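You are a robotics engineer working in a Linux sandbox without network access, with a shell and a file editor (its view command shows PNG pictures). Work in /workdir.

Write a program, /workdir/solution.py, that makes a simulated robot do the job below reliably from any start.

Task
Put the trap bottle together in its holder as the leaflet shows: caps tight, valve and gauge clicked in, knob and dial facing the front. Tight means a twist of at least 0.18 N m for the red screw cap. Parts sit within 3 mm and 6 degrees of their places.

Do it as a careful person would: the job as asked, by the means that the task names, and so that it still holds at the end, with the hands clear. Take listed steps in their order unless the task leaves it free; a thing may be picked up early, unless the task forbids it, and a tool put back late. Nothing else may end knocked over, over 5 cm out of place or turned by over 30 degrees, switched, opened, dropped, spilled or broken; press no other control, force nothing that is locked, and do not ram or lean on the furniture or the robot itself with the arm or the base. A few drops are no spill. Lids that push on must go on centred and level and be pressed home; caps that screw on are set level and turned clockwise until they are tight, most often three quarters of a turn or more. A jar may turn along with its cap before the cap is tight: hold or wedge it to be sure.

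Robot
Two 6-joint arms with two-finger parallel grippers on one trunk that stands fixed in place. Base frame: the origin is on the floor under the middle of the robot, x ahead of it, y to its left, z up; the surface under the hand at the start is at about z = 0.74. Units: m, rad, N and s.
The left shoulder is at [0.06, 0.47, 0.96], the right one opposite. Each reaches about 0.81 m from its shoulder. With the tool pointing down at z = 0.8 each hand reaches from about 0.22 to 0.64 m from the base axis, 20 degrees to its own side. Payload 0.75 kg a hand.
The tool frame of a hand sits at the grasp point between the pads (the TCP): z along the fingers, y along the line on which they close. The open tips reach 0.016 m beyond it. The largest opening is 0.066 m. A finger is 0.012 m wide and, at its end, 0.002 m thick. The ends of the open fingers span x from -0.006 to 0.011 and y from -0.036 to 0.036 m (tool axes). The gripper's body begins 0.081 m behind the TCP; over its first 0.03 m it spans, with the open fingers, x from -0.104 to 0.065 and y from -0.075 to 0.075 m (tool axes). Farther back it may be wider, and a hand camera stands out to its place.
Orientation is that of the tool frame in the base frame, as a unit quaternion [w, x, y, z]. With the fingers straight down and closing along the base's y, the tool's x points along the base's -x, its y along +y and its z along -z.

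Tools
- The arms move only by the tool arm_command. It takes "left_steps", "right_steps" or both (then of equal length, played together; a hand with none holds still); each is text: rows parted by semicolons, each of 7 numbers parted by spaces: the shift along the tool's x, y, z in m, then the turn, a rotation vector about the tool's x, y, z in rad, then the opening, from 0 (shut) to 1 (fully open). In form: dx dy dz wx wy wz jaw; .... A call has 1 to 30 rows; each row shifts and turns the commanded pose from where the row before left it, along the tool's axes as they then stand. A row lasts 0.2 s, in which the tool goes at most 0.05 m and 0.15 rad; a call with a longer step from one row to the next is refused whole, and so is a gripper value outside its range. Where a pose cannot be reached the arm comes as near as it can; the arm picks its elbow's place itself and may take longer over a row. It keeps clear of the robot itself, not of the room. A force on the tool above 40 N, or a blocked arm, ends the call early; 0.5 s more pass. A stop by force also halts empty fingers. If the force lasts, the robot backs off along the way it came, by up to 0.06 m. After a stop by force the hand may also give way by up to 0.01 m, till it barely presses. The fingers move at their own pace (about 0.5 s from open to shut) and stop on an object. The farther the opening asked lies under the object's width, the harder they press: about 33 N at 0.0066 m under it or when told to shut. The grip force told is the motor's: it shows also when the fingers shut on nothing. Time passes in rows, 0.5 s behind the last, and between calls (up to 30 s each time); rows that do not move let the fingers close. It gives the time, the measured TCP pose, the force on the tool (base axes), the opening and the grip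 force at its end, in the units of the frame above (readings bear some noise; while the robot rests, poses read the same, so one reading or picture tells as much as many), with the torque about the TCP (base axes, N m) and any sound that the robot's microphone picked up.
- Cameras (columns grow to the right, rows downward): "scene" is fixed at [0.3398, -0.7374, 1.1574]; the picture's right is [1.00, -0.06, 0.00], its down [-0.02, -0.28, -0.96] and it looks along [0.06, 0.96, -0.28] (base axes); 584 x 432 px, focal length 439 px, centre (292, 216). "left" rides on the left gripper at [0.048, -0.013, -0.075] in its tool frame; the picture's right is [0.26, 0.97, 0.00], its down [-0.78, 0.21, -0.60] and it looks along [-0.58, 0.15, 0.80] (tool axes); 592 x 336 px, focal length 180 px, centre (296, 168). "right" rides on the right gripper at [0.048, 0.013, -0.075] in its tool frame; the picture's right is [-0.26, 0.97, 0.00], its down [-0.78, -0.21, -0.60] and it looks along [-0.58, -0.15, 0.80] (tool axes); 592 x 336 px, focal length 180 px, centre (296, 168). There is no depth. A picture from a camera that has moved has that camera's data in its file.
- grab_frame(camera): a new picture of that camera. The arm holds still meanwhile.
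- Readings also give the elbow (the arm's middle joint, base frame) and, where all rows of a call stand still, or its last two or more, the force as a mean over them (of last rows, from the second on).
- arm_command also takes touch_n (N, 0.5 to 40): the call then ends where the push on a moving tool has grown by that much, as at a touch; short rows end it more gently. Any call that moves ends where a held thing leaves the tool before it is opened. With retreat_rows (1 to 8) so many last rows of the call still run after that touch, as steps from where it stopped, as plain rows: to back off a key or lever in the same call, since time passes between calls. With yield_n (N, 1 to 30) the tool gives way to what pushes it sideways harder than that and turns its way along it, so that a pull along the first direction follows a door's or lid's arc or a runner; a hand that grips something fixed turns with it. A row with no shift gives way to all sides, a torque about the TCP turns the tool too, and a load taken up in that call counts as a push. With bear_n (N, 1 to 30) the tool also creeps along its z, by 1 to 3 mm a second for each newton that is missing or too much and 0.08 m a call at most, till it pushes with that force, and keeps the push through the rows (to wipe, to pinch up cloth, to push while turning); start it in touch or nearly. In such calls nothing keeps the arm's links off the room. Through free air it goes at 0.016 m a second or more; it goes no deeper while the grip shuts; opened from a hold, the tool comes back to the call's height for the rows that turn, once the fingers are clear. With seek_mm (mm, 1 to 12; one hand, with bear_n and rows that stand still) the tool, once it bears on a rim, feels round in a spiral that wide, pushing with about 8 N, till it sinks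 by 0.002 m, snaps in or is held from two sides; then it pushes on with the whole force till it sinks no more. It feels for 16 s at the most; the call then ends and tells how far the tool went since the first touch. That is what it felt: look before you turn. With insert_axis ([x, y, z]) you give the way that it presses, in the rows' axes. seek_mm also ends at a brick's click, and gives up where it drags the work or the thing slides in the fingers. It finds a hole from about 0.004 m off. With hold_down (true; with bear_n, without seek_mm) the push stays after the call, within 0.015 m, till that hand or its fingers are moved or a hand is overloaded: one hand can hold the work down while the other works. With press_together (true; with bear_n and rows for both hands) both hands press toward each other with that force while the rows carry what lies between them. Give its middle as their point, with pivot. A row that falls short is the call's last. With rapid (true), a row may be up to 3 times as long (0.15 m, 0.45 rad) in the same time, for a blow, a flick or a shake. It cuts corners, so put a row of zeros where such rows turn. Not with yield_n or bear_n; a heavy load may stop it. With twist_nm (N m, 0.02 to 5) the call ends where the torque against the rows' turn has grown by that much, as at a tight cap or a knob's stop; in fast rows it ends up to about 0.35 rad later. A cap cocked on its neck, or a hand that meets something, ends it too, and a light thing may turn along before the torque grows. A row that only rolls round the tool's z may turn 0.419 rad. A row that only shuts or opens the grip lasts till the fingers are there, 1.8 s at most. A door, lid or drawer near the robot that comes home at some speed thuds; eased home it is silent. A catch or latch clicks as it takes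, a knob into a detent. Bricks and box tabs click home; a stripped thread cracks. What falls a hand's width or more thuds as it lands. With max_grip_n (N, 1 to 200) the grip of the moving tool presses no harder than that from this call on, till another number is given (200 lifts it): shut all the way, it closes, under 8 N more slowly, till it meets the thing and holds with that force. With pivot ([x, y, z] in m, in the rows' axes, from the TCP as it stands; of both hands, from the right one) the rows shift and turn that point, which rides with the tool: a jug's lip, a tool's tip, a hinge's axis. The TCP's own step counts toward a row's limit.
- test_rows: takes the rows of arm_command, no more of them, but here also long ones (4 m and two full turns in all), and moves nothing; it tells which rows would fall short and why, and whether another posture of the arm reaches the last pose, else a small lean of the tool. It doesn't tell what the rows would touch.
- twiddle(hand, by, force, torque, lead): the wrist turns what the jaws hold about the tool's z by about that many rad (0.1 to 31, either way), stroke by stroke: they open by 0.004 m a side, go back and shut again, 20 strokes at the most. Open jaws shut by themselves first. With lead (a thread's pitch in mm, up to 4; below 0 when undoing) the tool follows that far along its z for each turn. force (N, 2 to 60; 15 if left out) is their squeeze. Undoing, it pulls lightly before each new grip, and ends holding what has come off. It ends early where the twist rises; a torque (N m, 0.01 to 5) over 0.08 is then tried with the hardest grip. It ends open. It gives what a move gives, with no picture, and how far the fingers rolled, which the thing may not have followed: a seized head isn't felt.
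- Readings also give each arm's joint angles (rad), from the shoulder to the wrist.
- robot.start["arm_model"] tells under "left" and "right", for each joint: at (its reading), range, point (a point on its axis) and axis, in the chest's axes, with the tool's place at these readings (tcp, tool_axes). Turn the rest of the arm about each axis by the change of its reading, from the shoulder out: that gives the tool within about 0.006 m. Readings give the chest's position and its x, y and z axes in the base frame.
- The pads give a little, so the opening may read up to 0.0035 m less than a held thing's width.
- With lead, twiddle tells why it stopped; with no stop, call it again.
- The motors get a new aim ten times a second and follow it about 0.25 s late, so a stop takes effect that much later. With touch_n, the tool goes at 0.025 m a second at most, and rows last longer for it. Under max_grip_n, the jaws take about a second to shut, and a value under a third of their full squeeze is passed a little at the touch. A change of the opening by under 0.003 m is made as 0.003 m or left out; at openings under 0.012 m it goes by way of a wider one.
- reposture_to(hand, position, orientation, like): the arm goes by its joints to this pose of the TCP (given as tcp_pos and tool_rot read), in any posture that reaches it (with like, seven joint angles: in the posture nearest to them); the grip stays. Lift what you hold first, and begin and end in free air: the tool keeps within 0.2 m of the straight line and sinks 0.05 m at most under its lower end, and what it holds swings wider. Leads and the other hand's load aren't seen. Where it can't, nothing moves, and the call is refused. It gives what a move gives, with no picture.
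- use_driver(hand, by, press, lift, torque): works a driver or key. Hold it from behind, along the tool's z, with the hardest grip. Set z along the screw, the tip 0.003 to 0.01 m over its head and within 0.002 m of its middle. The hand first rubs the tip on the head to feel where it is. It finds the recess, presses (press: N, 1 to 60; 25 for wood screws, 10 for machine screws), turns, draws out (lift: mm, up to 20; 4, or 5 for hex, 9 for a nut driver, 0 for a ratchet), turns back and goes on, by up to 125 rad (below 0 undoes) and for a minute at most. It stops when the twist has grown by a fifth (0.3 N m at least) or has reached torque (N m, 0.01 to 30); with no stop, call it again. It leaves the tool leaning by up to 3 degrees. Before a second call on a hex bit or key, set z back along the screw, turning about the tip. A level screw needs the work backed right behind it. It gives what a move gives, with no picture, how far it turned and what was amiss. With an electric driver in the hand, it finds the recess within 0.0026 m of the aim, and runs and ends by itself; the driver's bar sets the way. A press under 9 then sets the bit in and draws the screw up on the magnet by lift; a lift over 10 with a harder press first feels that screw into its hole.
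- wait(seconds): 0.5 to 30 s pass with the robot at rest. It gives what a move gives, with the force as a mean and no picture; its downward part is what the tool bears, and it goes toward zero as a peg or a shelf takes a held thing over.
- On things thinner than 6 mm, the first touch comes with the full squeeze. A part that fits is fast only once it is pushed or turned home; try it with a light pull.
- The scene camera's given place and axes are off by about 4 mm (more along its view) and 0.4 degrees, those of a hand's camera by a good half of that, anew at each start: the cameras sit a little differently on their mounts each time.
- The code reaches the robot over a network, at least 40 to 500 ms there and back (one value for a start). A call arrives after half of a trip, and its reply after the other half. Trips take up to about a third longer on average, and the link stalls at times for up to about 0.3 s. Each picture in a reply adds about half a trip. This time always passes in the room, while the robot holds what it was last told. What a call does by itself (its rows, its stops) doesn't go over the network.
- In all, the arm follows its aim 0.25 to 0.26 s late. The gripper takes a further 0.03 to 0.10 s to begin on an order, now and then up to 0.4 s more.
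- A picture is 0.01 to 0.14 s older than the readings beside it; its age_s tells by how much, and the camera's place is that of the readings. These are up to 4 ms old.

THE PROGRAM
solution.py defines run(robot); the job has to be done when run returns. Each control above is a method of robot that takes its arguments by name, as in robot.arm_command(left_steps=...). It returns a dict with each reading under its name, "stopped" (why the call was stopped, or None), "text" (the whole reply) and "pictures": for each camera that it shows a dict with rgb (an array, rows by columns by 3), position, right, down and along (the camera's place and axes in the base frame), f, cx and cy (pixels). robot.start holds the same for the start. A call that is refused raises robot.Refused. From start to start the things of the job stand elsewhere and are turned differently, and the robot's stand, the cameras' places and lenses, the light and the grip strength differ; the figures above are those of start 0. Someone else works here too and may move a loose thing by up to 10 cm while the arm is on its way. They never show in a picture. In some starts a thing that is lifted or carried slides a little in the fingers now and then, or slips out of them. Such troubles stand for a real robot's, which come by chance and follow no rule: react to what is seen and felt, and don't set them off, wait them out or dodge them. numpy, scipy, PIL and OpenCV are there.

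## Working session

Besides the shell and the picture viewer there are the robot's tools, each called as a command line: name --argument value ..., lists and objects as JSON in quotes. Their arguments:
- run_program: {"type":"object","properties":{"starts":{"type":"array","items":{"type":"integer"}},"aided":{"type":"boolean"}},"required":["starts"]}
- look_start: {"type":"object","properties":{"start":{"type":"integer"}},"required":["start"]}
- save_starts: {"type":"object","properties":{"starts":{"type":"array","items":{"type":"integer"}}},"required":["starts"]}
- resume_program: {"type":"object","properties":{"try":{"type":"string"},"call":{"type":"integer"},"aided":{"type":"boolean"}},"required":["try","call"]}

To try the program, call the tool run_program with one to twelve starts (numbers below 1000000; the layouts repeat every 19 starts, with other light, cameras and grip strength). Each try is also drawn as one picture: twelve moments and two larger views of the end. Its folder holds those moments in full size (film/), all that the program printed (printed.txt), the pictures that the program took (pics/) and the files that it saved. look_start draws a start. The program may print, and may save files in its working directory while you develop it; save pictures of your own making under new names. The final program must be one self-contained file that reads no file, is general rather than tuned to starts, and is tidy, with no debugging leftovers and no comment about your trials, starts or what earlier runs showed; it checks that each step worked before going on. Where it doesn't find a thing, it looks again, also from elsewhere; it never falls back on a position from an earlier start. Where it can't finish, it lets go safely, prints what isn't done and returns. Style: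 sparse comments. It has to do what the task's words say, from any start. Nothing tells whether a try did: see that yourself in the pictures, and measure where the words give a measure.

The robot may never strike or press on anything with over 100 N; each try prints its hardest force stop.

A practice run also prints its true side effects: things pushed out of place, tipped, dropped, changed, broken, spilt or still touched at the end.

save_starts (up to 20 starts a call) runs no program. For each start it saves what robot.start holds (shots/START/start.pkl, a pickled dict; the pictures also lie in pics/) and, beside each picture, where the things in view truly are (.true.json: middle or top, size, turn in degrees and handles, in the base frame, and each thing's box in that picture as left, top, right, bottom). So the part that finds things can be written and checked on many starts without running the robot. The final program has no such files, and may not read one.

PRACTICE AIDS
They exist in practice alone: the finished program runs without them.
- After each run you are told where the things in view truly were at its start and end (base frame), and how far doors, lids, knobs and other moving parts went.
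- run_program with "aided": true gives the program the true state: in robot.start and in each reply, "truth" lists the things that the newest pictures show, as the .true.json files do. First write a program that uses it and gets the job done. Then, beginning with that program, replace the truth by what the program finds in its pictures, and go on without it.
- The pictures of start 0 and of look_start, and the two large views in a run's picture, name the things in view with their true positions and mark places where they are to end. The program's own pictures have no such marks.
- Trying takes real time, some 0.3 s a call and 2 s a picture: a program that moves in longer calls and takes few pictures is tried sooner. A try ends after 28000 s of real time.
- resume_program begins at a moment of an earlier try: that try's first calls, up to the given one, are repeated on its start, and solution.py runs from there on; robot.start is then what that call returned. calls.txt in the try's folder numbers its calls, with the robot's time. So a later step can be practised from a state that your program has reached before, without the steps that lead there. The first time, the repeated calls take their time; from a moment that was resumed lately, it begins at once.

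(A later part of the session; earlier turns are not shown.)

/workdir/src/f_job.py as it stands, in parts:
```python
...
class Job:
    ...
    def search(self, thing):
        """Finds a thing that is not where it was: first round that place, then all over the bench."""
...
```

```bash
cd /workdir/runs; cat > /workdir/dev/stats.py <<'EOF'
import re,sys,glob,collections,numpy as np
D=collections.defaultdict(list)
for d in sorted(glob.glob('/workdir/runs/%s_start*'%sys.argv[1])):
    f=d+'/log.txt' if glob.glob(d+'/log.txt') else d+'/printed.txt'; s=d.split('start')[-1]; tw=[]; out=[]
    for l in open(f):
        m=re.search(r's (confirm|inspect|locate) (?:left |right )?([a-z ]+) like ([\d.]+)',l)
        if m: D[m[1]+' '+m[2]].append((float(m[3]),s))
        m=re.search(r's find (?:left |right )?([a-z ]+) \[(.*)\]',l)
        if m: D['find '+m[1]].append((max([float(x) for x in re.findall(r'\d\.\d+',m[2])]+[0]),s))
        m=re.search(r'twist depth ([\d.]+) \[.*?\] \[(.*?)\]',l)
        if m: tw.append(('' if float(m[1])>=0.6 else '.')+str(int(float(m[2].split()[-1]))))
        if 'DONE' in l and 'cap' in l: out.append(' '.join(tw)); tw=[]
    if len(sys.argv)>2:
        for o in out: print(s,o)
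for k,v in sorted(D.items()):
    v.sort(); print('%-20s n=%3d'%(k,len(v)),' '.join('%.2f(%s)'%x for x in v[:6]),'| med %.2f max %.2f'%(v[len(v)//2][0],v[-1][0]))
EOF
python /workdir/dev/stats.py 027 t
```

```text
39 15 8 9 13 9 11 6 10 9 16 .47 .27 .46
39 7 8 6 6 7 9 6 6 12 .14 .16 .12 .9 .13 .15 .11 .43 .34
40 1 9 6 7 7 12 9 5 8 7 .29 .44 .30 .39
40 5 6 5 6 8 6 4 6 7 10 .56 .23 .46
41 11 7 7 7 9 10 11 8 7 15 .-5 .34 .22 .34
41 4 4 10 9 8 10 6 10 5 12 5 6 10 8 12 .14 .39 .19 .41
42 13 9 11 9 8 13 11 8 12 .9 .8 .13 .11 .9 .15 .42 .29 .38
42 3 7 9 7 9 9 7 7 7 .13 .11 .11 .12 .13 .8 .38 .29 .28 .26 .21 .31
44 11 5 4 9 5 6 4 7 13 36 .41 .50
44 9 5 8 5 9 10 9 9 8 6 .12 .45 .29 .35
46 8 10 12 4 8 9 1 7 5 9 .32 .23 .17 .35
46 9 10 10 7 11 11 6 5 3 .9 .10 .5 .9 .13 .41 .26 .36 .19 .-5 .2
47 9 11 12 10 10 11 6 8 7 18 .41 .-11 .40
47 12 5 2 8 7 9 9 7 3 7 .12 .25 .53 .18 .-4 .1 .47 .19 .41
48 6 5 10 7 10 5 5 6 8 8 .9 .38 .26 .38
48 8 11 7 11 12 9 13 13 11 13 .45 .20 .8 .1 .32 .23 .19 .38
49 8 8 9 7 8 11 12 9 7 .7 .6 .10 .10 .7 .10 .20 .51 .28 .44
49 5 4 4 4 11 7 4 7 9 .9 .7 .7 .10 .11 .30 .32 .33
53 8 7 1 8 7 3 11 6 7 16 .32 .33
53 9 5 8 8 8 9 7 5 6 .11 .6 .4 .7 .8 .9 .13 .46 .21 .41
55 8 10 7 10 7 7 5 4 10 8 .11 .39 .37
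55 10 6 8 9 14 5 -2 11 8 .11 .5 .1 .8 .9 .47 .39 .55
56 8 7 8 10 5 6 4 10 10 16 .49 .21 .35
56 7 9 8 6 5 10 5 10 12 6 .41 .28 .22 .34
confirm bottle       n= 36 0.16(44) 0.16(44) 0.18(40) 0.18(53) 0.19(44) 0.20(39) | med 0.24 max 0.31
confirm cap          n= 52 0.01(53) 0.02(49) 0.64(47) 0.65(47) 0.66(48) 0.67(47) | med 0.70 max 0.73
confirm gauge        n= 22 0.36(47) 0.39(39) 0.39(44) 0.39(49) 0.39(55) 0.40(42) | med 0.43 max 0.46
confirm long tube    n= 24 0.40(41) 0.40(41) 0.41(48) 0.41(48) 0.45(39) 0.46(55) | med 0.50 max 0.59
confirm short tube   n= 24 0.50(40) 0.52(40) 0.53(55) 0.55(47) 0.56(47) 0.56(55) | med 0.62 max 0.69
confirm valve        n= 24 0.52(40) 0.53(40) 0.53(48) 0.59(47) 0.59(48) 0.60(47) | med 0.64 max 0.69
find block           n= 12 0.49(48) 0.52(39) 0.54(53) 0.55(44) 0.55(49) 0.55(55) | med 0.56 max 0.57
find bottle          n= 13 0.22(41) 0.23(48) 0.24(42) 0.24(44) 0.24(46) 0.24(55) | med 0.24 max 0.27
find cap             n= 26 0.67(39) 0.68(49) 0.68(53) 0.69(44) 0.70(42) 0.70(48) | med 0.74 max 0.76
find stand           n= 12 0.49(42) 0.51(49) 0.51(55) 0.52(41) 0.52(44) 0.53(53) | med 0.53 max 0.56
inspect bottle       n= 36 0.08(44) 0.11(44) 0.13(41) 0.13(53) 0.14(41) 0.14(44) | med 0.22 max 0.27
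inspect cap          n= 48 0.49(47) 0.51(40) 0.51(47) 0.51(55) 0.52(48) 0.52(53) | med 0.56 max 0.62
inspect gauge        n= 22 0.25(48) 0.27(44) 0.29(48) 0.31(49) 0.32(44) 0.32(47) | med 0.34 max 0.39
inspect long tube    n= 24 0.23(39) 0.23(48) 0.27(42) 0.27(48) 0.28(56) 0.29(41) | med 0.34 max 0.42
inspect short tube   n= 24 0.42(47) 0.45(49) 0.46(41) 0.46(46) 0.49(39) 0.49(40) | med 0.51 max 0.55
inspect valve        n= 56 0.40(55) 0.40(56) 0.41(40) 0.41(55) 0.42(40) 0.42(56) | med 0.50 max 0.57
locate bottle        n= 35 0.29(48) 0.30(44) 0.30(49) 0.30(56) 0.31(39) 0.31(41) | med 0.34 max 0.42
locate cap           n=136 0.51(47) 0.51(47) 0.51(55) 0.52(39) 0.52(40) 0.52(44) | med 0.59 max 0.66
locate gauge         n= 27 0.29(40) 0.30(40) 0.30(40) 0.30(46) 0.31(40) 0.31(40) | med 0.34 max 0.39
locate long tube     n= 28 0.31(53) 0.33(40) 0.34(48) 0.35(39) 0.35(44) 0.35(44) | med 0.39 max 0.52
locate short tube    n= 31 0.43(48) 0.46(42) 0.47(39) 0.47(40) 0.47(41) 0.47(53) | med 0.51 max 0.58
locate valve         n=191 0.43(55) 0.45(40) 0.45(40) 0.45(40) 0.45(55) 0.45(55) | med 0.50 max 0.58
```

```bash
cd /workdir && ls && wc -l src/*.py && cat dev/build.py dev/harness.py dev/sub.py
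```

```text
dev
pics
runs
shots
solution.py
src
start0
v
  120 src/a_kin.py
  159 src/b_arm.py
  223 src/c_shapes.py
  342 src/d_sight.py
  186 src/e_plan.py
  472 src/f_job.py
 1502 total
import glob
src=''.join(open(f).read() for f in sorted(glob.glob('/workdir/src/[a-z]_*.py')))
open('/workdir/dev/trap.py','w').write(src+'\n\ndef note(*a): print("   ",*a)\ndef stage(job,name): pass\n')
import sys,os,pickle,time,io,traceback; sys.path.insert(0,'/workdir/dev')
import numpy as np, cv2, trap
from trap import *
np.set_printoptions(precision=1,suppress=True,linewidth=200)
BODIES={k:v for k,v in vars(trap).items() if isinstance(v,Body)}
class P(pickle.Pickler):
    def persistent_id(s,o):
        if isinstance(o,Proxy) or type(o).__name__ in('Robot','R'): return 'robot'
        if isinstance(o,Body):
            for k,v in BODIES.items():
                if v is o: return k
class U(pickle.Unpickler):
    def persistent_load(s,k): return s.robot if k=='robot' else BODIES[k]
def dumps(o): b=io.BytesIO(); P(b).dump(o); return b.getvalue()
def loads(b,robot=None): u=U(io.BytesIO(b)); u.robot=robot; return u.load()
def load(path,robot=None): return loads(open(path,'rb').read(),robot)
class Proxy:
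    def __init__(s,r): s.r=r; s.n=0; s.start=r.start; s.Refused=r.Refused; s.truth=None; s.clock=0; s.t0=time.time()
    def __getattr__(s,k):
        f=getattr(s.r,k)
        def call(**a):
            s.n+=1; x=f(**a); s.clock=x.get('clock',s.clock)
            if x.get('truth'): s.truth=x['truth']
            extra=[l for l in x.get('text','').split('\n') if l.startswith('heard')]
            if extra or x.get('stopped'): print('      [%d %.0fs]'%(s.n,s.clock),x.get('stopped') or '',*extra)
            return x
        return call
_vi=View.__init__
def vinit(s,arm,picture,arms): _vi(s,arm,picture,arms); s.picture=picture; s.truth=getattr(arm.robot,'truth',None); s.n=getattr(arm.robot,'n',0)
View.__init__=vinit
View.__getstate__=lambda s:{k:v for k,v in s.__dict__.items() if k not in('light','image','grain','masks')}
def revive(v):
    d=dict(v.__dict__); q=v.arm.q; _vi(v,v.arm,v.picture,list(v.hands)); v.arm.q=q; v.__dict__.update(d); return v
NAMES={'stand':'tube stand','block':'fitting','cap':'screw cap','bottle':'three','long':'long dip','short':'short out','valve':'vent valve','gauge':'vacuum gauge'}
def true_of(thing,T):
    key=[v for k,v in NAMES.items() if k in thing.name]
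    c=[t for t in T or [] if key and key[0] in t['name']]
    if not c: return None
    if thing.local is None or any(getattr(x,'local',1) is None for x in thing.lineage()[:-1]): return c[0]
    return min(c,key=lambda t:norm(np.array(t['centre'])-thing.pose[:3,3]))
def middle(thing):
    return apply(thing.pose,thing.body.middle)
def versus(thing,T):
    t=true_of(thing,T)
    if t is None: return '%s: -'%thing.name
    if thing.local is None: return '%s true %s'%(thing.name,t['centre'])
    return '%s: d%s yaw %.0f/%.0f tilt %.1f/%s'%(thing.name,(middle(thing)-t['centre'])*1e3,np.degrees(wrap(yaw_of(thing.pose)+PI/2)),t.get('yaw',0),np.degrees(lean_of(thing.pose)),t.get('tilt'))
def overlay(v,things,scale=1,crop=None,others=None):
    im=cv2.resize(v.picture['rgb'],None,fx=scale,fy=scale,interpolation=cv2.INTER_CUBIC)
    for t in things:
        _,px,n,l,g=v.outline(t,others or things)
        for p,gl in zip(px*scale,g):
            x,y=int(p[0]),int(p[1]); r=max(scale//3,1); im[y:y+r,x:x+r]=(255,0,255) if gl else (0,255,0)
    if crop is not None:
        c=v.project(np.array(crop[0])); h=crop[1]*scale; im=cv2.getRectSubPix(im,(2*h,2*h),(float(np.clip(c[0],0,592))*scale,float(np.clip(c[1],0,336))*scale))
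    return im
JOB=[None]; VIEWS=[]; COUNT=[0]
def note(*a):
    r=JOB[0].robot; print('   %d %.0fs'%(r.n,r.clock),*a,flush=True)
def stage(job,name):
    r=job.robot; open('stage_%d.pkl'%r.n,'wb').write(dumps(job)); print('== stage %d after %s, clock %.0f, real %.0f'%(r.n,name,r.clock,time.time()-r.t0),flush=True)
trap.note=note; trap.stage=stage
_look=Job.look
def look(s,arm):
    v=_look(s,arm); VIEWS.append(v); v.before=dumps(([t.local for t in s.space.things],)); return v
Job.look=look
def logged(name):
    f=getattr(Job,name)
    def g(s,*a,**k):
        VIEWS.clear()
        try: return f(s,*a,**k)
        finally:
            if VIEWS:
                part=[x for x in a if isinstance(x,Thing)]
                open('%s_%d.pkl'%(name,s.robot.n),'wb').write(dumps((s,list(VIEWS),part)))
                T=[t for v in VIEWS for t in v.truth or []]
                if T:
                    things=s.space.things[1:] if not part else part+([part[0].socket] if name=='measure' and part[0].socket is not s.holder else [])
                    print('         truth',' | '.join(versus(t,T) for t in things))
            VIEWS.clear()
    setattr(Job,name,g)
for n in ('survey','confirm','measure','search','inspect'):
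    if hasattr(Job,n): logged(n)
def rebuilt(old,r):
    """a fresh Job (present specs) with the old one's state"""
    class R: start=pickle.load(open('/workdir/shots/0/start.pkl','rb'))
    job=Job(R()); job.robot=r; m=dict(zip(old.arms+old.space.things,job.arms+job.space.things))
    for a in old.arms: m[a].__dict__.update(a.__dict__)
    for t in old.space.things:
        m[t].local=t.local; m[t].parent=m.get(t.parent)
        for k in ('done','clicked'):
            if k in t.__dict__: setattr(m[t],k,t.__dict__[k])
    job.space.room=room_around(job.holder.pose); return job
def start(robot,resume=None):
    r=Proxy(robot)
    if resume:
        old=load(resume,r); r.n=int(resume.split('_')[-1][:-4]); job=rebuilt(old,r)
    else: job=Job(r)
    JOB[0]=job; return job

def full(robot,resume=None):
    job=start(robot,resume)
    if not resume: job.survey(); stage(job,'survey')
    for p in job.parts:
        if p.done: continue
        try: job.install(p); note('DONE',p.name)
        except Exception as e:
            traceback.print_exc(file=sys.stdout); note('GAVE UP',p.name)
            try:
                VIEWS.clear(); job.space.room=room_around(job.holder.pose)+UNEXPLORED
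                if p.parent in job.arms or p.lineage()[-2] is job.holder:
                    for a in job.arms: job.look(a)
                    open('fail_%d.pkl'%job.robot.n,'wb').write(dumps((job,list(VIEWS),[p])))
                job.space.room=room_around(job.holder.pose)
            except Exception: traceback.print_exc(file=sys.stdout)
            if p.parent in job.arms or p is job.bottle: return
            p.local=None; p.parent=None
    for a in job.arms: job.park(a)
    for a in job.arms: job.look(a)
def sub(f,a,b):
    f='/workdir/src/'+f; s=open(f).read(); assert s.count(a)==1,(f,a,s.count(a)); open(f,'w').write(s.replace(a,b))
```

```bash
cd /workdir && cat src/f_job.py
```

```text
# ---------------------------------------------------------------- the job

ANY_WAY = np.arange(0, 360, 15)
HALF_TURN = np.arange(0, PI, 0.06)
IN_HOLE = np.array([0.0005, 0.0005, 0.0003, 0.012, 0.012, 0.05])
IN_HAND = np.array([0.003, 0.0005, 0.003, 0.03, 0.09, 0.03])
ON_SEAT = np.array([0.001, 0.001, 0.004, 0.03, 0.03, 0.05])
ANCHOR = np.array([0.001, 0.001, 0.0007, 0.001, 0.001, 0.005])
NUDGES = [(0, 0, 0), (0, 0, 0), (0.0012, 0, 0.04), (-0.0012, 0, -0.04), (0, 0.0012, 0.08), (0, -0.0012, -0.08)]
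THREAD_DEPTH, THREAD_PITCH, FIRM_TWIST = 0.009, 0.0035, 0.3
# Poses of the left hand (x, y, z, heading, lean, roll); the right hand mirrors them.
PARKED = (0.33, 0.55, 1.04, 0, 10, 0)
SURVEY = [(0.3, 0.38, 0.99, -30, 40, 0), (0.42, 0.2, 0.98, -40, 5, 0), (0.32, 0.01, 0.98, 30, 45, -150),
          (0.47, 0.24, 0.99, 30, 35, 150), (0.4, 0.08, 0.98, -50, 15, 0), (0.28, -0.03, 0.97, -10, 40, 0),
          (0.47, 0.02, 0.98, -90, 40, -150), (0.4, 0.05, 1.0, -70, 50, -150), (0.57, 0.22, 0.99, -100, 50, 150)]


def mirrored(arm, x, y, z, heading, lean, roll):
    s = -SIDE[arm.hand]
    return hand_pose([x, s * y, z], rad(s * heading), rad(lean), rad(s * roll))


def grips(height, depth, headings, leans, liked):
    """Tool poses in a part's frame, and how much each is disliked."""
    heading, lean = combinations(headings, leans)
    return hand_pose([0, 0, height], rad(heading), rad(lean)) @ shift(z=-depth), np.abs(lean - liked) / 50


class Part(Thing):
    """A thing to be fitted. Heights count from its seat: where it meets the mouth, and where it rests till pushed or turned."""

    weight, roam, spins, guide, in_hand = 0.0, 0.0, ANY_WAY, None, IN_HAND
    clicks = screws = clicked = done = False

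    def __init__(self, name, body, socket, seat, store=None, place=None, **facts):
        super().__init__(name, body, store, place)
        self.socket, self.seat = socket, seat
        self.lift = 0.02 - body.skin[:, 2].min()
        self.hover = facts["mouth"] + 0.007
        self.__dict__.update(facts)

    @property
    def origin(self):
        return self.local[:3, 3]

    @property
    def tip(self):
        """The lowest point on its axis, in the tool's frame."""
        return apply(self.local, UP * self.body.skin[:, 2].min())

    def slid(self):
        """Poses in the fingers that it may have slid and swung to."""
        s, across, swing = combinations(np.arange(-0.009, 0.028, 0.0015), [-0.003, 0, 0.003], rad(np.arange(-30, 31, 2)))
        x, _, z = -self.local[:3, 2]
        return turn(1, swing) @ shift(s * x + across * z, 0, s * z - across * x) @ self.local

    def askew(self):
        """Poses in which it may be stuck on its seat."""
        tilts = rad(np.arange(-21, 22, 3))
        height, x, y = combinations(np.arange(-0.002, self.rest + 0.012, 0.002), tilts, tilts)
        return self.seat @ turn(0, x) @ turn(1, y) @ shift(z=height) @ turn(2, yaw_of(inv(self.seat) @ self.local))


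def outlines(thing):
    """Heights of the level edges to search by, the yaws to search, the further yaws to tell apart, the least likeness."""
    return {"stand": ([0.005, STAND_TOP], HALF_TURN, [0, PI], 0.27), "block": ([BLOCK_TOP], HALF_TURN, [0, PI], 0.27),
            "cap": ([0.019], [0], [0], 0.3), "bottle": ([0.001], [0], np.arange(0, 2 * PI, 0.13), 0.11)}[thing.name.split()[-1]]


class Job:
    def __init__(self, robot):
        self.robot = robot
        self.arms = [Arm(robot, hand) for hand in SIDE]
        self.holder, stand, block = Thing("holder", HOLDER), Thing("stand", STAND), Thing("block", BLOCK)
        bottle = Part("bottle", BOTTLE, self.holder, shift(z=FLOOR), grips=grips(0.1145, 0, [-90, 90], [0, 12, 24, 33, 41, 48], 15),
                      width=0.027, opening=0.046, mouth=0.029, rest=0.0, spins=[0], weight=4.4, roam=0.16,
                      in_hand=IN_HAND * [1, 1, 1, 0.6, 0.4, 0.6])
        necks = [shift(0, y, NECK_TOP) for y in (-NECK_Y, NECK_Y)]
        tubes = [Part(name, body, bottle, neck, stand, shift(0, y, STAND_TOP), grips=grips(0.026, 0, ANY_WAY, [25, 35, 45], 35),
                      width=0.0105, opening=0.03, mouth=-body.skin[:, 2].min(), rest=0.0045)
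                 for name, body, neck, y in zip(("long tube", "short tube"), (LONG_TUBE, SHORT_TUBE), necks, (-0.026, 0.026))]
        self.caps = [Part(name, CAP, bottle, raised(neck, -0.012), grips=grips(0.0135, 0.007, ANY_WAY, [20, 30, 38], 30),
                          width=0.0326, opening=0.048, mouth=0.036, hover=0.059, rest=THREAD_DEPTH, screws=True, roam=0.4,
                          guide=tube) for name, neck, tube in zip(("left cap", "right cap"), necks, tubes)]
        valve = Part("valve", VALVE, bottle, shift(z=MIDDLE_TOP), block, shift(0, -0.035, BLOCK_TOP),
                     grips=grips(0.041, 0.004, ANY_WAY, [25, 35, 45], 35),
                     width=0.023, opening=0.038, mouth=0.017, rest=0.006, spins=[0], clicks=True)
        gauge = Part("gauge", GAUGE, valve, shift(z=VALVE_TOP), block, shift(0, 0.03, BLOCK_TOP),
                     grips=grips(0.032, 0.002, [-90, 90], [20, 30, 40, 50, 60], 45),
                     width=0.021, opening=0.04, mouth=0.011, rest=0.001, spins=[0], clicks=True)
        self.bottle, self.loose = bottle, [stand, block, *self.caps, bottle]
        self.parts = [bottle, *tubes, *self.caps, valve, gauge]
        self.space = Space(self.arms, [self.holder, stand, block, *self.parts])

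    # ------------------------------------------------------------ looking

    def look(self, arm):
        return View(arm, self.robot.grab_frame(camera=arm.hand)["pictures"][arm.hand], self.arms)

    def other(self, arm):
        return self.arms[arm is self.arms[0]]

    def park(self, arm):
        pose = mirrored(arm, *PARKED)
        if norm((arm.pose - pose)[:3, 3]) > 0.04:
            self.space.travel(arm, pose)

    def tour(self, near=None):
        """Pictures of the bench from above; given a point, only the six that show it best."""
        stops = [(arm, mirrored(arm, *pose)) for arm in self.arms for pose in SURVEY]
        if near is not None:
            rays = np.array([apply(inv(pose @ arm.eye()), near) for arm, pose in stops])
            cost = norm(rays, axis=1) + 0.5 * ramp(norm(rays[:, :2] / [1.5, 0.85], axis=1) / np.maximum(rays[:, 2], 0.01), 0.5, 1.1)
            stops = [stops[k] for k in sorted(cost.argsort()[:6])]
        views = []
        for arm, pose in stops:
            self.park(self.other(arm))
            if self.space.clearance(arm, arm.solve(pose)[0], OPENING, self.space.obstacles(arm)) > 0.015:
                self.space.travel(arm, pose)
                views.append(self.look(arm))
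        return views

    def survey(self):
        """Finds all things and, by the same pictures, the errors of both arms."""
        views, holder = self.tour(), self.holder
        holder.local = standing(*peaks(views, "blue", 0.02, 0.06, 1)[0][:2], PI)
        fit(views, [holder], {holder: flat(0.05, 1e-4)}, [32, 20, 12], self.arms, match_blue)
        fit(views, [holder], {holder: flat(0.05, 0.3)}, [12, 10, 8, 6, 4, 2, 1, 0, 0], self.arms)
        for thing in self.loose:
            if not self.find(views, thing):
                note("MISSED", thing.name)
        known = self.space.known()
        fit(views, known, {t: IN_HOLE if t.parent else flat(0.02, 0.1) for t in known}, [4, 2, 1, 0, 0], self.arms)
        self.space.room = room_around(holder.pose)
        if self.caps[0].pose[1, 3] < self.caps[1].pose[1, 3]:
            self.caps[0].local, self.caps[1].local = self.caps[1].local, self.caps[0].local

    def find(self, views, thing):
        heights, yaws, flips, least = outlines(thing)
        thing.local = None
        known, family, found = self.space.known(), self.space.family(thing), []
        thing.local = SAME
        for M in places(views, family, SAME, heights, yaws):
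            if any(apart(thing.body, M, t.body, t.pose) < -0.004 or norm((M - t.pose)[:3, 3]) < 0.02 for t in known):
                continue
            thing.local = M
            near, scores = best_views(views, thing, 7), []
            for flip in flips:
                thing.local = M @ turn(2, flip)
                scores.append(likeness(near, family, known + family))
            thing.local = M @ turn(2, flips[np.argmax(scores)])
            fit(near, family, {thing: flat(0.005, 0.1)}, [3, 1.5, 0], others=known + family)
            found.append((likeness(near, family, known + family), thing.local))
            if len(found) == 3 or found[-1][0] > 1.6 * least:
                break
        score, pose = max(found, key=lambda f: f[0], default=(0, None))
        note("find", thing.name, [round(f[0], 2) for f in found])
        thing.local = pose if score > least else None
        return thing.local is not None

    def search(self, thing):
        """Finds a thing that is not where it was: first round that place, then all over the bench."""
        was, room = thing.pose if thing.local is not None else None, self.space.room
        thing.parent = thing.local = None
        self.space.room = room + UNEXPLORED
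        try:
            for arm in self.arms:
                arm.grip(OPENING)
            if was is not None and self.find(self.tour(was[:3, 3]), thing) or self.find(self.tour(), thing):
                return
        finally:
            self.space.room = room
        raise Failed("the %s is nowhere to be seen" % thing.name)

    def confirm(self, arm, part):
        """Checks by the hand's own camera that a part is still where it was seen, and refines its place."""
        root = part.lineage()[-2]
        view, family, known = self.look(arm), self.space.family(root), self.space.known()
        before = part.pose
        if root is self.holder:
            return self.locate(part, [view])
        fit([view], family, {**{t: IN_HOLE for t in family}, root: flat(0.003, 0.04)}, [6, 3, 1.5, 0], others=known)
        score = likeness([view], family, known)
        note("confirm", part.name, "like %.2f" % score, "moved", untwist(inv(before) @ part.pose) * 1e3)
        if score < 1.25 * outlines(root)[3] * root.doubt:
            root.doubt *= 0.8
            raise Failed("the %s is not where it was" % root.name)

    def freedom(self, part):
        """How far the things at the holder may be off their last known poses."""
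        loose = {t: IN_HOLE for t in self.space.family(self.holder)}
        loose.update({self.holder: ANCHOR, self.bottle: flat(0.001, 0.03)})
        loose[part] = part.in_hand if part.parent in self.arms else ON_SEAT
        return loose

    def locate(self, part, views):
        """Finds how a part lies in the fingers or on its seat."""
        known, held = self.space.known(), part.parent in self.arms
        before = inv(part.socket.pose) @ part.pose
        score = hunt(views, part, known, part.slid() if held else part.askew(), part.in_hand if held else 2 * ON_SEAT)
        loose = self.freedom(part)
        fit(views, list(loose), loose, [8, 4, 2, 1, 0], others=known)
        after = inv(part.socket.pose) @ part.pose
        note("locate", part.name, "like %.2f" % score, [np.round(agreement([v], part, known), 2).tolist() for v in views],
             "change", untwist(inv(before) @ after) * 1e3, "off", untwist(inv(part.seat) @ after) * 1e3)
        return score

    def measure(self, part, arms):
        return self.locate(part, [self.look(arm) for arm in arms])

    def inspect(self, arm, part):
        """Looks whether a part has slid in the fingers; returns how far its lowest point has moved."""
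        before = part.tip
        score = hunt([self.look(arm)], part, self.space.known(), part.slid(), part.in_hand)
        note("inspect", part.name, "like %.2f" % score, "gap %.1f" % (arm.gap * 1e3), (part.tip - before) * 1e3)
        return norm(part.tip - before)

    def watch(self, arm, part, poses):
        """Brings the other hand to where it sees a part meet its socket, clear of the poses that this arm will take."""
        watcher, seat = self.other(arm), part.socket.pose @ part.seat
        low = [s.skin[s.skin[:, 2] < part.body.skin[:, 2].min() + 0.03] for s in part.body.shapes]
        low = np.vstack([skin[np.linspace(0, len(skin) - 1, 17).astype(int)] for skin in low if len(skin)])
        points = np.vstack([apply(raised(seat, h), low * [1.15, 1.15, 1]) for h in (part.mouth, part.hover)])
        busy = [limb for M in poses for limb in self.space.limbs(arm, arm.solve(M)[0], part.opening)]
        pose = self.space.vantage(watcher, points, [0.13, 0.16, 0.2, 0.25, 0.31], rad(30), [(poses[0] @ arm.eye())[:3, 3]], busy)
        if pose is None:
            return [arm]
        if watcher.jaw < OPENING:
            watcher.grip(OPENING)
        self.space.travel(watcher, pose)
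        return [arm, watcher]

    # ------------------------------------------------------------ handling

    def goals(self, part):
        seat = part.socket.pose @ part.seat
        if part.clicks:
            seat = seat @ turn(2, yaw_of(inv(seat) @ self.holder.pose) / 2)
        return [raised(seat, part.rest) @ turn(2, rad(spin)) for spin in part.spins]

    def decide(self, part, goals):
        move = self.space.choose(part, goals)
        if move is None and part.roam:
            move = self.space.choose(part, goals, self.space.spots(part))
        if move is None:
            raise Failed("no way to bring the %s to its place" % part.name)
        note("decide", part.name, move[0].hand, "lean %.0f" % np.degrees(PI - lean_of(part.pose @ move[1])), "goal" if move[3] else move[2][:3, 3] * 1e3)
        return move

    def reach(self, arm, part, grip):
        """Brings the open fingers round a part."""
        self.park(self.other(arm))
        arm.grip(part.opening)
        self.space.travel(arm, part.pose @ grip @ BACK_OFF)
        self.confirm(arm, part)
        arm.line(part.pose @ grip @ shift(z=-0.04))
        self.confirm(arm, part)
        arm.settle(part.pose @ grip @ shift(z=-0.036), 0.0015)
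        arm.line(part.pose @ grip, 0.04)
        arm.settle(part.pose @ grip, 0.001, tries=4)

    def close(self, arm, part, force=200):
        arm.grip(0, max_grip_n=force)
        if abs(arm.gap - part.width) > 0.004:
            raise Failed("the fingers did not close on the %s" % part.name)

    def take(self, arm, part, grip):
        self.close(arm, part)
        part.attach(arm)
        part.local = shift(y=-(part.local @ grip)[1, 3]) @ part.local

    def fetch(self, part):
        arm, grip = self.decide(part, self.goals(part))[:2]
        self.reach(arm, part, grip)
        self.take(arm, part, grip)
        arm.bear(part.weight, part.pose[:3, 3])
        clear = raised(part.pose, part.lift)
        for _ in range(3):
            arm.line(clear @ inv(part.local), 0.05)
            if self.inspect(arm, part) < 0.003:
                break

    def release(self, arm, part, parent):
        arm.bear(-part.weight, part.pose[:3, 3])
        arm.press(arm.pose, 0, part.tip, 2)
        part.attach(parent)
        arm.grip(part.opening)
        arm.line(arm.pose @ shift(z=-0.055), 0.06)

    def deliver(self, part):
        arm, grip, goal, final = self.decide(part, self.goals(part))
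        over = raised(goal, part.hover - part.rest + HEADROOM if final else part.lift)
        if part.weight:
            path = self.space.upright_way(arm, part, grip, part.pose, over)
            if path is None:
                raise Failed("no way to carry the %s" % part.name)
            arm.track(path[1:], 0.09)
        else:
            self.space.travel(arm, over @ grip, 0.15)
        if self.inspect(arm, part) > 0.003:
            return arm.line(over @ inv(part.local), 0.05)
        if final:
            return self.insert(arm, part, inv(part.socket.pose) @ raised(goal, -part.rest))
        arm.line(raised(goal, -0.003) @ grip, 0.03, free=False)
        self.release(arm, part, None)
        part.local = standing(*part.local[:2, 3], yaw_of(part.local))

    def insert(self, arm, part, seat):
        def tool(height, nudge=SAME):
            aside = SAME
            if part.guide:
                head = apply(part.guide.pose, 0.04 * UP) - apply(part.socket.pose @ part.guide.seat, 0.04 * UP)
                aside = shift(*head[:2] * ramp(height, part.rest + 0.005, part.mouth))
            return raised(aside @ part.socket.pose @ seat @ nudge, height) @ inv(part.local)

        def miss():
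            return apply(tool(0), part.tip) - apply(arm.pose, part.tip)

        eyes = self.watch(arm, part, [tool(part.hover), tool(0), tool(0) @ shift(z=-0.055)])
        levels = [h for h in (part.mouth - 0.012, part.rest + 0.004) if part.rest + 0.003 < h < part.mouth - 0.011]
        for x, y, yaw in NUDGES:
            nudge = standing(x, y, yaw if part.weight else 0, 0)
            for _ in range(3):
                arm.line(tool(part.hover), 0.05)
                arm.settle(tool(part.hover), 0.0012, part.tip, tries=3)
                before = miss()
                self.measure(part, eyes)
                if norm(miss() - before) < 0.002:
                    break
            arm.line(tool(part.mouth + 0.003, nudge), 0.03)
            off = arm.settle(tool(part.mouth + 0.003, nudge), 0.0005, part.tip, 3)
            for level in levels + [part.rest - 0.002]:
                arm.line(tool(level, nudge), 0.03, free=False)
                note("lower", part.name, "settled %.1f" % (off * 1e3), "to %.1f" % (level * 1e3), -miss() * 1e3, arm.force)
                if -miss()[2] > max(level, part.rest) + 0.0045:
                    break
                if level == part.rest + 0.004:
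                    off = arm.settle(tool(level), 0.0008, part.origin, 4, 3)
            else:
                break
        else:
            raise Failed("the %s does not go in" % part.name)
        self.finish(arm, part, tool(0), eyes)

    def finish(self, arm, part, pose, eyes):
        """Presses a part home if it is a push fit and well held, lets it go and looks how it sits."""
        slid = norm((part.grips[0] - inv(part.local))[:, :3, 3], axis=1).min()
        pushed = part.rest > 0 and not part.screws and slid < 0.006
        if pushed:
            self.push_home(arm, part, pose)
        self.release(arm, part, part.socket)
        part.local = raised(part.seat, part.rest / 2 if pushed else part.rest) @ turn(2, yaw_of(inv(part.seat) @ part.local))
        self.measure(part, eyes)
        height = (part.local - part.seat)[2, 3]
        part.done = not part.screws and (part.clicked if part.clicks else height < 0.0022)
        if part is self.bottle:
            part.local = standing(*part.local[:2, 3], yaw_of(part.local), FLOOR)

    def push_home(self, arm, part, pose):
        start = apply(arm.pose, part.origin)
        for force in (6, 11, 16, 20, 24, 28, 32):
            arm.press(pose, force, part.origin)
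            sunk = (start - apply(arm.pose, part.origin))[2]
            part.clicked |= "snap" in arm.reply["text"]
            note("press", force, "sunk %.1f" % (sunk * 1e3), (apply(arm.pose, part.origin) - apply(pose, part.origin)) * 1e3, arm.force)
            if sunk > part.rest + 0.008 or (part.clicked if part.clicks else sunk > 0.0035 and force > 12):
                break

    def press_again(self, part):
        arm, grip = self.decide(part, [part.pose])[:2]
        self.reach(arm, part, grip)
        self.take(arm, part, grip)
        pose = part.socket.pose @ part.seat @ turn(2, yaw_of(inv(part.socket.pose @ part.seat) @ part.pose)) @ inv(part.local)
        self.finish(arm, part, pose, self.watch(arm, part, [pose, pose @ shift(z=-0.055)]))

    def stroke_plan(self, cap):
        """The arm and the row of grips, turning clockwise, with which a cap is best screwed down."""
        seat, obstacles, options = cap.socket.pose @ cap.seat, self.space.bodies(cap), []
        for arm, lean, first, span in itertools.product(self.arms, (20, 30, 38), range(0, 360, 10), (90, 60)):
            row = grips(0.0135, 0.007, np.arange(first, first - span - 1, -5), [lean], 30)[0]
            margin = min(arm.margin(seat @ row).min(), arm.margin(raised(seat, 0.01) @ row[[0, -1]] @ BACK_OFF).min())
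            if margin > 0.1:
                options.append(((1 - margin) ** 2 + abs(lean - 30) / 50 + 60 / span, arm, row))
        for _, arm, row in sorted(options, key=lambda option: option[0]):
            if all(self.space.clearance(arm, q, cap.opening, obstacles) > 0.005 for q in arm.solve(seat @ row[::3])[0]):
                return arm, row
        raise Failed("no way to turn the %s" % cap.name)

    def stroke(self, arm, cap, row, depth, feel):
        """Turns a gripped cap through a row of grips; returns its height then and how often it resisted firmly."""
        seat, firm = cap.socket.pose @ cap.seat, 0
        sink = np.arange(len(row)) * rad(5) * THREAD_PITCH / (2 * PI)
        poses = shift(z=np.maximum(depth - sink, 0) - 0.001) @ seat @ row
        for piece in np.array_split(poses[1:], len(row) // 3 if feel else 1):
            arm.follow(piece, 0.125, free=False, twist_nm=0.3)
            firm += arm.torque[2] > FIRM_TWIST
            note("twist", "depth %.1f" % (depth * 1e3), arm.force, arm.torque * 100, "gap %.1f" % (arm.gap * 1e3))
            if firm == 2 or arm.reply["stopped"]:
                break
        turned = norm(untwist(inv(arm.pose) @ seat @ row[0])[3:])
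        return max(depth - turned * THREAD_PITCH / (2 * PI), 0), firm

    def tighten(self, cap):
        arm, row = self.stroke_plan(cap)
        cap.local = raised(cap.seat, np.clip((cap.local - cap.seat)[2, 3], 0, THREAD_DEPTH))
        self.reach(arm, cap, row[0])
        depth, firm, late = np.clip((cap.local - cap.seat)[2, 3], 0, THREAD_DEPTH), 0, 0
        for _ in range(24):
            late += depth < 0.0006
            self.close(arm, cap, 24 if late < 5 else 30)
            depth, felt = self.stroke(arm, cap, row, depth, late > 0)
            firm += felt
            arm.grip(cap.opening, max_grip_n=200)
            if firm >= 2 or late == 7:
                break
            seat = raised(cap.socket.pose @ cap.seat, depth)
            here = norm(untwist(inv(arm.pose) @ seat @ row[0])[3:])
            arm.follow(seat @ row[min(int(here / rad(5)), len(row) - 1)::-1], 0.2)
            arm.settle(seat @ row[0], 0.0012, tries=3)
        arm.line(arm.pose @ shift(z=-0.055), 0.06)
        cap.local = raised(cap.seat, depth)
        self.measure(cap, [arm])
        cap.done = firm >= 2 and (cap.local - cap.seat)[2, 3] < 0.002

    def recover(self, part):
        """Gets the hands clear after a mishap and finds out where the part is."""
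        if part.parent in self.arms:
            arm = part.parent
            arm.grip(0)
            if arm.gap > 0.6 * part.width:
                arm.line(raised(arm.pose, 0.015), 0.05)
                return self.inspect(arm, part)
            note("DROPPED", part.name, part.pose[:3, 3] * 1e3)
            arm.bear(-part.weight, part.pose[:3, 3])
            part.attach(None)
        for arm in self.arms:
            if self.space.clearance(arm, arm.q, arm.gap, self.space.bodies()) < 0.025:
                arm.grip(max(arm.gap, part.opening), max_grip_n=200)
                arm.line(arm.pose @ shift(z=-0.055), 0.06)
        root = part.lineage()[-2]
        if root is not self.holder:
            self.search(root)

    def install(self, part):
        trouble = "it did not get home"
        for _ in range(10):
            try:
                if part.parent in self.arms:
                    self.deliver(part)
                elif part.parent is not part.socket or lean_of(part.local) > rad(8):
                    self.fetch(part)
                else:
                    (self.tighten if part.screws else self.press_again)(part)
            except Failed as failure:
                trouble = failure
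                note("TROUBLE", failure)
                self.recover(part)
            stage(self, part.name)
            if part.done:
                return
        raise Failed("the %s is not in its place: %s" % (part.name, trouble))


def run(robot):
    job = Job(robot)
    job.survey()
    for part in job.parts:
        job.install(part)
    for arm in job.arms:
        job.park(arm)
```

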